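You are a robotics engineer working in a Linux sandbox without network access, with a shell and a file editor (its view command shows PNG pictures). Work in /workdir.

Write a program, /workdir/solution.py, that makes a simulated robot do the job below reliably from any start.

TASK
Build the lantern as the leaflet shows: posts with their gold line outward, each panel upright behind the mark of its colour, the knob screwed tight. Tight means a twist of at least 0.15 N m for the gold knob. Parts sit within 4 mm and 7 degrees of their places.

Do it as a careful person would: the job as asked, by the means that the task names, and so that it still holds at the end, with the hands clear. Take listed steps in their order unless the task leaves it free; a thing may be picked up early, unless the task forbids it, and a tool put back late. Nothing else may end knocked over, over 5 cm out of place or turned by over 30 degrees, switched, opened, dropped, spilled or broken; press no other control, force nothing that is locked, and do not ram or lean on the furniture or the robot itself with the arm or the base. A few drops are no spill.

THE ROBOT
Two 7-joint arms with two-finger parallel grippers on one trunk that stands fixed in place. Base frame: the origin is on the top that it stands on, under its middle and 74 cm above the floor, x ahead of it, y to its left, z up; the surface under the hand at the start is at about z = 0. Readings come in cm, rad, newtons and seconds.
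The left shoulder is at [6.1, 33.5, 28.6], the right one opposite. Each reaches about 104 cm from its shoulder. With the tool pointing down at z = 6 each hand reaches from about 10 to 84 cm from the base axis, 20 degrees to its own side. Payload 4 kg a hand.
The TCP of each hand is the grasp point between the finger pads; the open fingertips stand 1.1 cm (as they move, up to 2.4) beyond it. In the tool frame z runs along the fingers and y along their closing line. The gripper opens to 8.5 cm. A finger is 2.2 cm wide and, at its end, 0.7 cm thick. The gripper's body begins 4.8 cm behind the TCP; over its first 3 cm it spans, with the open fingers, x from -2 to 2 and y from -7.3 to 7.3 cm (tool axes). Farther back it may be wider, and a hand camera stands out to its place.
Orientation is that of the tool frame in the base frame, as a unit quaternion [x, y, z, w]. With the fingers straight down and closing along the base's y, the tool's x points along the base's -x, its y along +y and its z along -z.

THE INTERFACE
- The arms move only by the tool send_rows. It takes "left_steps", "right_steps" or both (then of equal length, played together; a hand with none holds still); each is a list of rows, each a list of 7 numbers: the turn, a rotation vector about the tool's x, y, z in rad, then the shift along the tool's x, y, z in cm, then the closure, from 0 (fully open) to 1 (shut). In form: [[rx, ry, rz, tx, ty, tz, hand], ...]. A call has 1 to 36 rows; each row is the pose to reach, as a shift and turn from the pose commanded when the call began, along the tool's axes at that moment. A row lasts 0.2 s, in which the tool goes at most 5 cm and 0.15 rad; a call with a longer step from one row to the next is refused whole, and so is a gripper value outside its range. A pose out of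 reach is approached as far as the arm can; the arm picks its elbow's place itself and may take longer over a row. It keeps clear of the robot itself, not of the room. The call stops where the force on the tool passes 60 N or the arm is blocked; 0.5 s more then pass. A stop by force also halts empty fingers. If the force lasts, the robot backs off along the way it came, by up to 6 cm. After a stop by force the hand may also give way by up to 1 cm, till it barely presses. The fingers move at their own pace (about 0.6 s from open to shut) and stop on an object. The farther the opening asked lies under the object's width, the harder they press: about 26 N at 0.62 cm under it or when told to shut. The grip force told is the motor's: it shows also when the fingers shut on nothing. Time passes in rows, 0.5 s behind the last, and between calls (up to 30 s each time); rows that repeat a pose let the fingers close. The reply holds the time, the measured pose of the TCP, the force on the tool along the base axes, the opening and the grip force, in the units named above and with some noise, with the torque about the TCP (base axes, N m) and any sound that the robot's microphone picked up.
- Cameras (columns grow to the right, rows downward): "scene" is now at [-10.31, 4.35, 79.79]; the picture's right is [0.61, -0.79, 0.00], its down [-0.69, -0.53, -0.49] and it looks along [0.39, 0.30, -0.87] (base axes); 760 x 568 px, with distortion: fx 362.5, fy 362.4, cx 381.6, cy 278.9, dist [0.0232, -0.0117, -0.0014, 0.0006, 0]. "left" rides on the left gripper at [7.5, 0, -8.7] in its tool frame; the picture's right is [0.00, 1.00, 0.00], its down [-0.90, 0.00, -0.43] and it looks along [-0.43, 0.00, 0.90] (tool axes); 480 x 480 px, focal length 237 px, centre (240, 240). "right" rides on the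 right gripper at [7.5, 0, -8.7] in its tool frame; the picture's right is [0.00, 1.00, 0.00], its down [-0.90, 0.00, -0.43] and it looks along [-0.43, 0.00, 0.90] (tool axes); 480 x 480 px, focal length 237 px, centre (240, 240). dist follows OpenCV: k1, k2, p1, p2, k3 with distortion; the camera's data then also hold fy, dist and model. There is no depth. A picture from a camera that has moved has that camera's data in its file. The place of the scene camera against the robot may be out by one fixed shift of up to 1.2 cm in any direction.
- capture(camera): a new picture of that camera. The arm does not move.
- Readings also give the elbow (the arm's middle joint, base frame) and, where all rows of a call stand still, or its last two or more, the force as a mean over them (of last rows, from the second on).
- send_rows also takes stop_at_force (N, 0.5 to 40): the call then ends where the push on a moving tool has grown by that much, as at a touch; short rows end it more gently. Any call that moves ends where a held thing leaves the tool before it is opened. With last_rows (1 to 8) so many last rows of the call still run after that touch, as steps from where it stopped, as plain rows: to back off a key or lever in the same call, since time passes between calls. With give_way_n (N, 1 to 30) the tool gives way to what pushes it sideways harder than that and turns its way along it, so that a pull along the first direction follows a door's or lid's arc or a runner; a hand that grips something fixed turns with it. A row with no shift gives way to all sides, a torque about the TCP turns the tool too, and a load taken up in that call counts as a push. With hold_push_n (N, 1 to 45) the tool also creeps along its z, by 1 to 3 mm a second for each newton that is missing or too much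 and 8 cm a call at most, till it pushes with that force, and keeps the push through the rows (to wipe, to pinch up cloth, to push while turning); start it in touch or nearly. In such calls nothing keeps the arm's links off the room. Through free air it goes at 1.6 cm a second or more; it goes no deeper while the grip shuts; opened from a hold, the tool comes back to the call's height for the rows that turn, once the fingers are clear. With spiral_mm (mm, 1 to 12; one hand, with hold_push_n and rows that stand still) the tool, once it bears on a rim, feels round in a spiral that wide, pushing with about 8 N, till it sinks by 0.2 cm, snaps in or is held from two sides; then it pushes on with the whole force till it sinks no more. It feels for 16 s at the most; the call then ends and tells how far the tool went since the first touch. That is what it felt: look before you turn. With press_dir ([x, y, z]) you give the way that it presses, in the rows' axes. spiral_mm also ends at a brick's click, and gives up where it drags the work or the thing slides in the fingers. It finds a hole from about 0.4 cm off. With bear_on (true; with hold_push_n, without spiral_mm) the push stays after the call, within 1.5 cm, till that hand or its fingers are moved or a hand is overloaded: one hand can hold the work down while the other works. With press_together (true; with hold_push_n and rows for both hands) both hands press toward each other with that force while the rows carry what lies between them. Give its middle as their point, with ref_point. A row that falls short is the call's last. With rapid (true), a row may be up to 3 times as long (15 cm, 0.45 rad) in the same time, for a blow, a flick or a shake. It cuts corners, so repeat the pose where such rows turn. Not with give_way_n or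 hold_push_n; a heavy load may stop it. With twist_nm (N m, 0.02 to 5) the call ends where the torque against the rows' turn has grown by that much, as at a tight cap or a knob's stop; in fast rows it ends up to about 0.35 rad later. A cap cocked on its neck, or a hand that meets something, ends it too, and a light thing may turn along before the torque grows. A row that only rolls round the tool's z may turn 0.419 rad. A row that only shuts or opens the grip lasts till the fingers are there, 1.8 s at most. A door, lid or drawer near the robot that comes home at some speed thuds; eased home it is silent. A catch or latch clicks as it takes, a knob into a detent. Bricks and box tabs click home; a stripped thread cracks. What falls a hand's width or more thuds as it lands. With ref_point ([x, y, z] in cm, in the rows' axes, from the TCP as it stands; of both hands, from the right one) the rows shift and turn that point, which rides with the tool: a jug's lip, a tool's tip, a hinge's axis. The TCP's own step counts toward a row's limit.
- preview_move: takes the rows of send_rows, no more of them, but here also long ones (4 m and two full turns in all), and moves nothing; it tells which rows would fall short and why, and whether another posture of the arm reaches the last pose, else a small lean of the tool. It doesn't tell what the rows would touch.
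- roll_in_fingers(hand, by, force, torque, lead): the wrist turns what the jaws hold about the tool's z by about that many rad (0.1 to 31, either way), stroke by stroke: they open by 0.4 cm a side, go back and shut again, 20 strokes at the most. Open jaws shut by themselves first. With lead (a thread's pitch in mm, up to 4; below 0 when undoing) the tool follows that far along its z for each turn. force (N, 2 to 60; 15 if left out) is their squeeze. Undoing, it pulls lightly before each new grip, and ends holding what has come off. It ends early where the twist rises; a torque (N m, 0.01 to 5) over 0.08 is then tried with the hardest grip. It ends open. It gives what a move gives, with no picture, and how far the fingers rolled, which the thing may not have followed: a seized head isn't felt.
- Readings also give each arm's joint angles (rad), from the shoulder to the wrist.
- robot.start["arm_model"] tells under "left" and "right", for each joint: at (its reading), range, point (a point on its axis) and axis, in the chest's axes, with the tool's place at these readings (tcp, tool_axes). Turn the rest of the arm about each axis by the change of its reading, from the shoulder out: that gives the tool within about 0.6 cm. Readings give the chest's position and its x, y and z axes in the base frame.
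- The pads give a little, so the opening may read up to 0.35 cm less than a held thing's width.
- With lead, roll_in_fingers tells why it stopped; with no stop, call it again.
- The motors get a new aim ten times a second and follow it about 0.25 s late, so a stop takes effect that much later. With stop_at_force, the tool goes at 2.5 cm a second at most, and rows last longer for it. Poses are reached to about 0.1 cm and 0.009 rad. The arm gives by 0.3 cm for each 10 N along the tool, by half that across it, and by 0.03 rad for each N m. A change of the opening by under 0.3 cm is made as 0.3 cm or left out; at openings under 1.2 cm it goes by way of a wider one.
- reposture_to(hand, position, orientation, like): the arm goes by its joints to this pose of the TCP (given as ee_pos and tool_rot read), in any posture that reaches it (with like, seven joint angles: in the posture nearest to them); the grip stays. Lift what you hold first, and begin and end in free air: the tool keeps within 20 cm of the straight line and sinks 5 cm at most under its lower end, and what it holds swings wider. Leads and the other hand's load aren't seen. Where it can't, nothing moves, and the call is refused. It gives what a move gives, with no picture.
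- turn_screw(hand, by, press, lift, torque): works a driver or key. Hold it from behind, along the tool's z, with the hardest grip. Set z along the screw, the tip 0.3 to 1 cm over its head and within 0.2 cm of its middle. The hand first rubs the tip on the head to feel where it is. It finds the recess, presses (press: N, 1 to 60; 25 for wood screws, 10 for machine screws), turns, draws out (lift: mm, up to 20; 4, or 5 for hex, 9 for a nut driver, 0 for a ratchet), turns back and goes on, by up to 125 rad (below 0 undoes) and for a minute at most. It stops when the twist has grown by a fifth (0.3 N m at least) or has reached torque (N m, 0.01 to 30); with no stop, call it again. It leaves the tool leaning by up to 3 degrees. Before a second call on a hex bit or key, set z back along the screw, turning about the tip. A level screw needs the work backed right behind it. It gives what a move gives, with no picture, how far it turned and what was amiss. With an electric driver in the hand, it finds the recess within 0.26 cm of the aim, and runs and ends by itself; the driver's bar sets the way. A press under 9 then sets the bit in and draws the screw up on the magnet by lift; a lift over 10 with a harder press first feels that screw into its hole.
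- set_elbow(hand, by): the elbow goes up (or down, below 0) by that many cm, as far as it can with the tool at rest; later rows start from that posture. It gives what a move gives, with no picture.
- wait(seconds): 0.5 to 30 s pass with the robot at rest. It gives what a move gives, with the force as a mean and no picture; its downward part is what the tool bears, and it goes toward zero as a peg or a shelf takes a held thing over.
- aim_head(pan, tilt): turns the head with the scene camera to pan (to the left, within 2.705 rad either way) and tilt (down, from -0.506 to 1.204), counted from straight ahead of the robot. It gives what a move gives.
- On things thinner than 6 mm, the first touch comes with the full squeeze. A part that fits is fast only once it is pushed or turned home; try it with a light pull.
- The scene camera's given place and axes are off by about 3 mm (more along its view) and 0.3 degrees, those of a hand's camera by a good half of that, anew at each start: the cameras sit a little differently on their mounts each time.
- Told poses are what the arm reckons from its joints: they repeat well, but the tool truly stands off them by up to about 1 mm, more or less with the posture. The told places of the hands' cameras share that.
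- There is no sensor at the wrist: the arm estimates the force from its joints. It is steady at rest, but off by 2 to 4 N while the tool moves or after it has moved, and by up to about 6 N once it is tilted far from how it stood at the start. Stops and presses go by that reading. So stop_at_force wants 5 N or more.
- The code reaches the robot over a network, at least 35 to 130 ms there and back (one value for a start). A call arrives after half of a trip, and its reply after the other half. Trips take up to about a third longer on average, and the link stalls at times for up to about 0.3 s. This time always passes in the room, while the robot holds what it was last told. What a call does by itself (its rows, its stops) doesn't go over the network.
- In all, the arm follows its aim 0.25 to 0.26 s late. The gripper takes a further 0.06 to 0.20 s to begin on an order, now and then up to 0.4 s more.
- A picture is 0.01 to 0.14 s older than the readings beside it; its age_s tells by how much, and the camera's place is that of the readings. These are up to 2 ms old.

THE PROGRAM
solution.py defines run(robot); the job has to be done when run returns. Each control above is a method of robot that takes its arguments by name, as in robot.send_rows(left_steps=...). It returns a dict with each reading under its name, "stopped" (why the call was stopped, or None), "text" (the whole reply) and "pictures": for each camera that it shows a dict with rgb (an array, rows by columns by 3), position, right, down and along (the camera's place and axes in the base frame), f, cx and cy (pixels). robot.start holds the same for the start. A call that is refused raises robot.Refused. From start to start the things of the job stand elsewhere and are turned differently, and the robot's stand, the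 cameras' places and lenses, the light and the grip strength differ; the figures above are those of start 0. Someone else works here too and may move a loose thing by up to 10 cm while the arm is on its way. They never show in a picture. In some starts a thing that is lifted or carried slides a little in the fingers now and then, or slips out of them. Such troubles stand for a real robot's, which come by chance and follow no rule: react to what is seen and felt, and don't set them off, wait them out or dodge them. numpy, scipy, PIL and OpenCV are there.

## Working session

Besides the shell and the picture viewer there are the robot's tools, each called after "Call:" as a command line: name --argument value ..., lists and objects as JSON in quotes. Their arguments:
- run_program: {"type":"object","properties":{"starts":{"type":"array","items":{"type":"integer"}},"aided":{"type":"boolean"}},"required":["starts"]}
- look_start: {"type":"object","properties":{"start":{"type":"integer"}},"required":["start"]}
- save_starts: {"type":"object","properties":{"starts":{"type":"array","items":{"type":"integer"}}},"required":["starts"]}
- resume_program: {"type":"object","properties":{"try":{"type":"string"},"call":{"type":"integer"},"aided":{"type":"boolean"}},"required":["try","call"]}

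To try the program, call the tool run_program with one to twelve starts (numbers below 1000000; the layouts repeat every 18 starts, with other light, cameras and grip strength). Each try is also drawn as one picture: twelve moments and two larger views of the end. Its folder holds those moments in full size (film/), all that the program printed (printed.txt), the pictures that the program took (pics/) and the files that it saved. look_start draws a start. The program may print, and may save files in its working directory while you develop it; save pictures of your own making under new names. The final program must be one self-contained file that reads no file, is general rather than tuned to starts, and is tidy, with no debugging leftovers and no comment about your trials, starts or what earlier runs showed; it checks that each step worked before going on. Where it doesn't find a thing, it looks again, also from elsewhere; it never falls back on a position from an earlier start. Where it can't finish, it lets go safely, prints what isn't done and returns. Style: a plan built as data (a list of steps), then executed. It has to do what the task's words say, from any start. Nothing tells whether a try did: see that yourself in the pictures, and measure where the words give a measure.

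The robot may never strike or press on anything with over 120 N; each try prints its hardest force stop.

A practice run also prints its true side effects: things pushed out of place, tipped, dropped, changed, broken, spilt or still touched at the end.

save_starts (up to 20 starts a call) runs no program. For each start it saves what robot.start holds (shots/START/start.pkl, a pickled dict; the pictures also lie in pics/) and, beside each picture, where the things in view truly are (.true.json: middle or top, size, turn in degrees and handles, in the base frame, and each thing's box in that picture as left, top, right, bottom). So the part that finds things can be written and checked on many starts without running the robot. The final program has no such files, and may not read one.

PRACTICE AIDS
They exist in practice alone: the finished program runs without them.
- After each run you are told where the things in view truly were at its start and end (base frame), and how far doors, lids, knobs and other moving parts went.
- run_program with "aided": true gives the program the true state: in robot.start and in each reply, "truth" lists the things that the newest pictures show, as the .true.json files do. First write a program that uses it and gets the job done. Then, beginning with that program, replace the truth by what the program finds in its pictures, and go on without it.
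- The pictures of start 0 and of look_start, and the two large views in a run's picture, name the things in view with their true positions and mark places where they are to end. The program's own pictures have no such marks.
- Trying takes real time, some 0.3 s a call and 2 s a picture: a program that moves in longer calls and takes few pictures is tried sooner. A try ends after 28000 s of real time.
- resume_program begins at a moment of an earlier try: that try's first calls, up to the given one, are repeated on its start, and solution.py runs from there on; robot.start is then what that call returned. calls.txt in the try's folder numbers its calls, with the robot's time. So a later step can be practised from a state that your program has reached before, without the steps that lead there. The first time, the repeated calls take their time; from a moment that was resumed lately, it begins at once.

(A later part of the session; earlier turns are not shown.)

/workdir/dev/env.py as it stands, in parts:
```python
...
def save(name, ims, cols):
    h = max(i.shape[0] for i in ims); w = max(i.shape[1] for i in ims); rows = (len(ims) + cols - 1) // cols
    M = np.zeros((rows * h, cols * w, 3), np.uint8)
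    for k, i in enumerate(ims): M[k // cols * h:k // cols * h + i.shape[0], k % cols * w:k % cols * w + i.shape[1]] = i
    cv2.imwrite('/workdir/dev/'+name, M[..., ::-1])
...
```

View /workdir/dev/a.png

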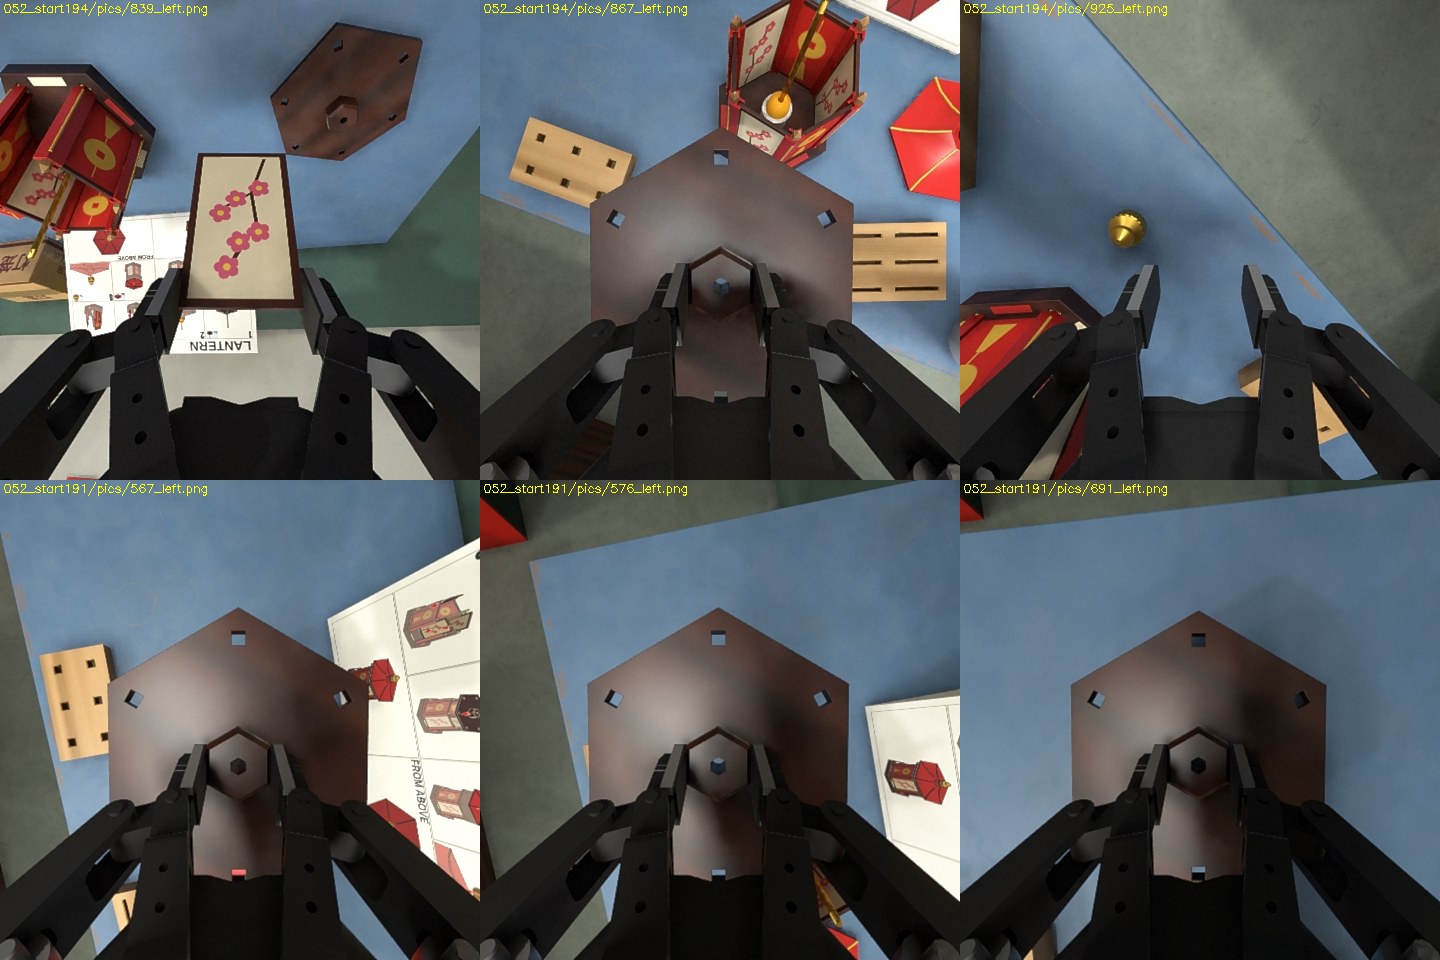

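```bash
cd /workdir; md5sum solution.py runs/052_start197/solution.py runs/050_start181/solution.py; grep -n -i -E "open\(|pickle|truth|imwrite|\.save|trial|debug|todo|earlier run|start [0-9]|import " solution.py; python -m pyflakes solution.py 2>/dev/null; tail -n 14 solution.py; python - <<'E'
from PIL import Image, ImageDraw
import glob
runs=sorted(glob.glob('runs/052_start*'))
out=Image.new('RGB',(4*380,2*380))
for i,r in enumerate(runs):
    f=sorted(glob.glob(r+'/film/*'))[-1]
    im=Image.open(f).convert('RGB').crop((220,60,440,280)).resize((380,380),Image.LANCZOS)
    ImageDraw.Draw(im).text((5,5),r.split('start')[1],fill='yellow')
    out.paste(im,((i%4)*380,(i//4)*380))
out.save('dev/ends052.png')
E
for r in runs/05[012]_start*; do echo "$r: $(tr '\n' '|' < $r/printed.txt)"; done
```

```text
9e7b4db8e9f5372e7bd7d0c8ee9920e5  solution.py
9e7b4db8e9f5372e7bd7d0c8ee9920e5  runs/052_start197/solution.py
9e7b4db8e9f5372e7bd7d0c8ee9920e5  runs/050_start181/solution.py
7:from collections import namedtuple
8:from contextlib import suppress
9:from copy import copy
10:from functools import lru_cache, partial
11:from itertools import combinations, product
13:import cv2
14:import numpy as np
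15:from scipy.linalg import eigvalsh
16:from scipy.optimize import linear_sum_assignment
17:from scipy.sparse.csgraph import dijkstra
18:from scipy.spatial import ConvexHull, cKDTree
19:from scipy.spatial.transform import Rotation
741:            trials = places + rng.normal(size=(16, *places.shape)) * spread * (pitch, pitch, 0.25 * (repeat > 0))
742:            trials[0] = places
743:            scores = colour_score(trials.reshape(-1, 3), probes, pictures, masks).reshape(16, -1)
744:            places = trials[scores.argmax(0), np.arange(len(places))]
779:            trials = places + rng.normal(size=(12, *places.shape)) * spread * np.repeat((1, 1.5 / solid.radius), 3)
780:            trials[0] = places
781:            places = trials[scores(trials.reshape(-1, 6), count).reshape(12, -1).argmax(0), np.arange(len(places))]
        except (Trouble, LookupError, ValueError) as trouble:
            print(f"{step.name}: {trouble}")
    return False


def run(robot):
    builder = Builder(robot)
    for index, step in enumerate(PLAN):
        if not carry_out(builder, step):
            with suppress(Trouble):
                builder.free_hand()
            print("Not done:", "; ".join(rest.name for rest in PLAN[index:]))
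            return
    print("The lantern is built.")
runs/050_start181: The lantern is built.|
runs/050_start182: The lantern is built.|
runs/050_start183: put on the crown: the crown does not go into its place|The lantern is built.|
runs/050_start184: The lantern is built.|
runs/050_start198: screw the knob tight: the fingers did not close on the knob as expected|The lantern is built.|
runs/050_start216: put the lamp over the rod: the lamp is not where it was|The lantern is built.|
runs/051_start185: screw the knob tight: the fingers did not close on the knob as expected|The lantern is built.|
runs/051_start186: put on the crown: the fingers did not close on the crown as expected|The lantern is built.|
runs/051_start187: The lantern is built.|
runs/051_start188: The lantern is built.|
runs/051_start189: set post 1: the part slipped out of the fingers|screw the knob tight: the fingers did not close on the knob as expected|The lantern is built.|
runs/051_start190: The lantern is built.|
runs/052_start191: put on the crown: the crown does not go into its place|screw the knob tight: the part slipped out of the fingers|screw the knob tight: the part slipped out of the fingers|The lantern is built.|
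runs/052_start192: slide in red panel 2: the panel does not sit in its place|The lantern is built.|
runs/052_start193: The lantern is built.|
runs/052_start194: set post 5: the part slipped out of the fingers|set post 5: the fingers did not close on the post as expected|set post 5: the post did not stay where it was put|set post 5: the part slipped out of the fingers|The lantern is built.|
runs/052_start195: The lantern is built.|
runs/052_start196: The lantern is built.|
runs/052_start197: The lantern is built.|
```

View /workdir/dev/ends052.png

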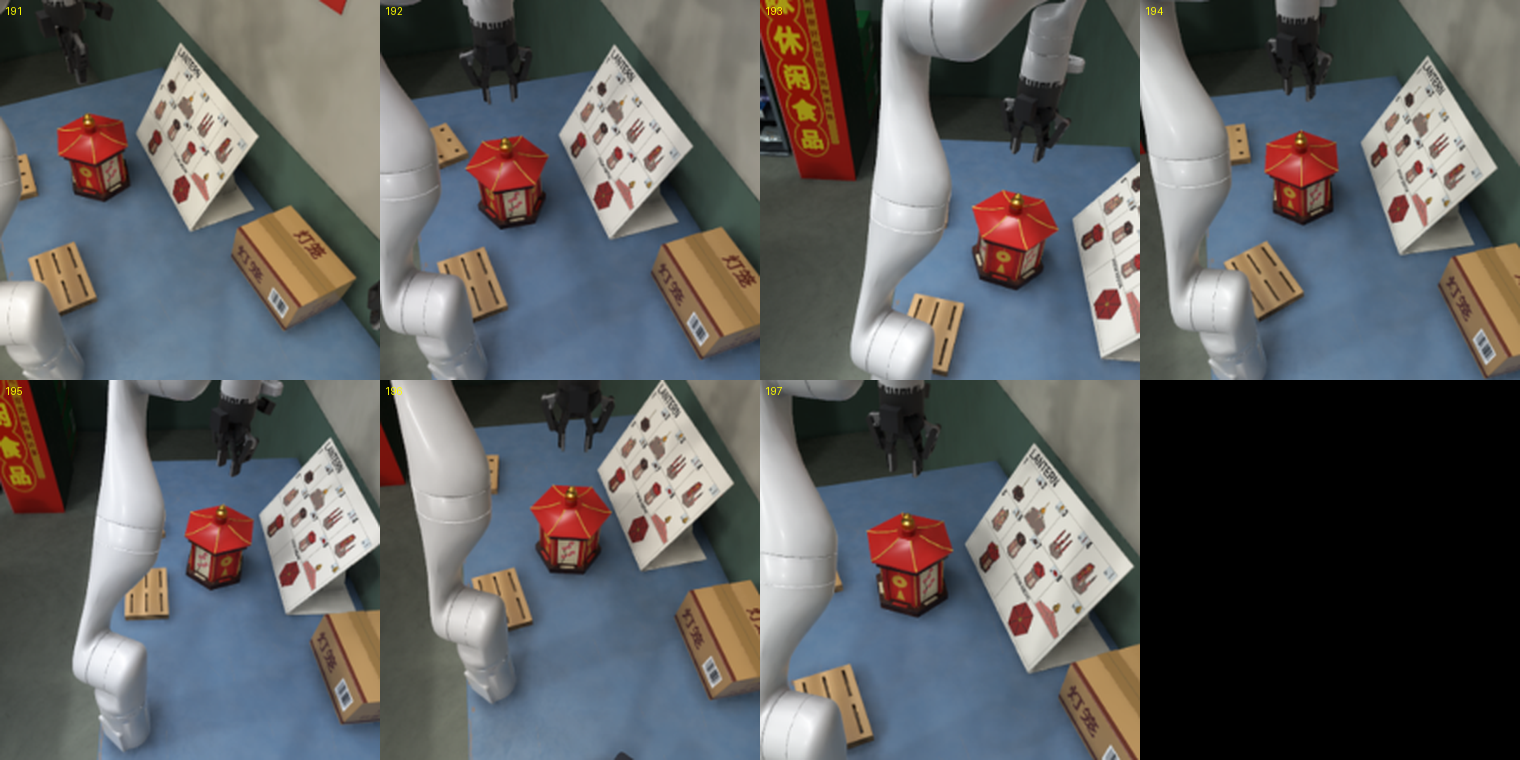

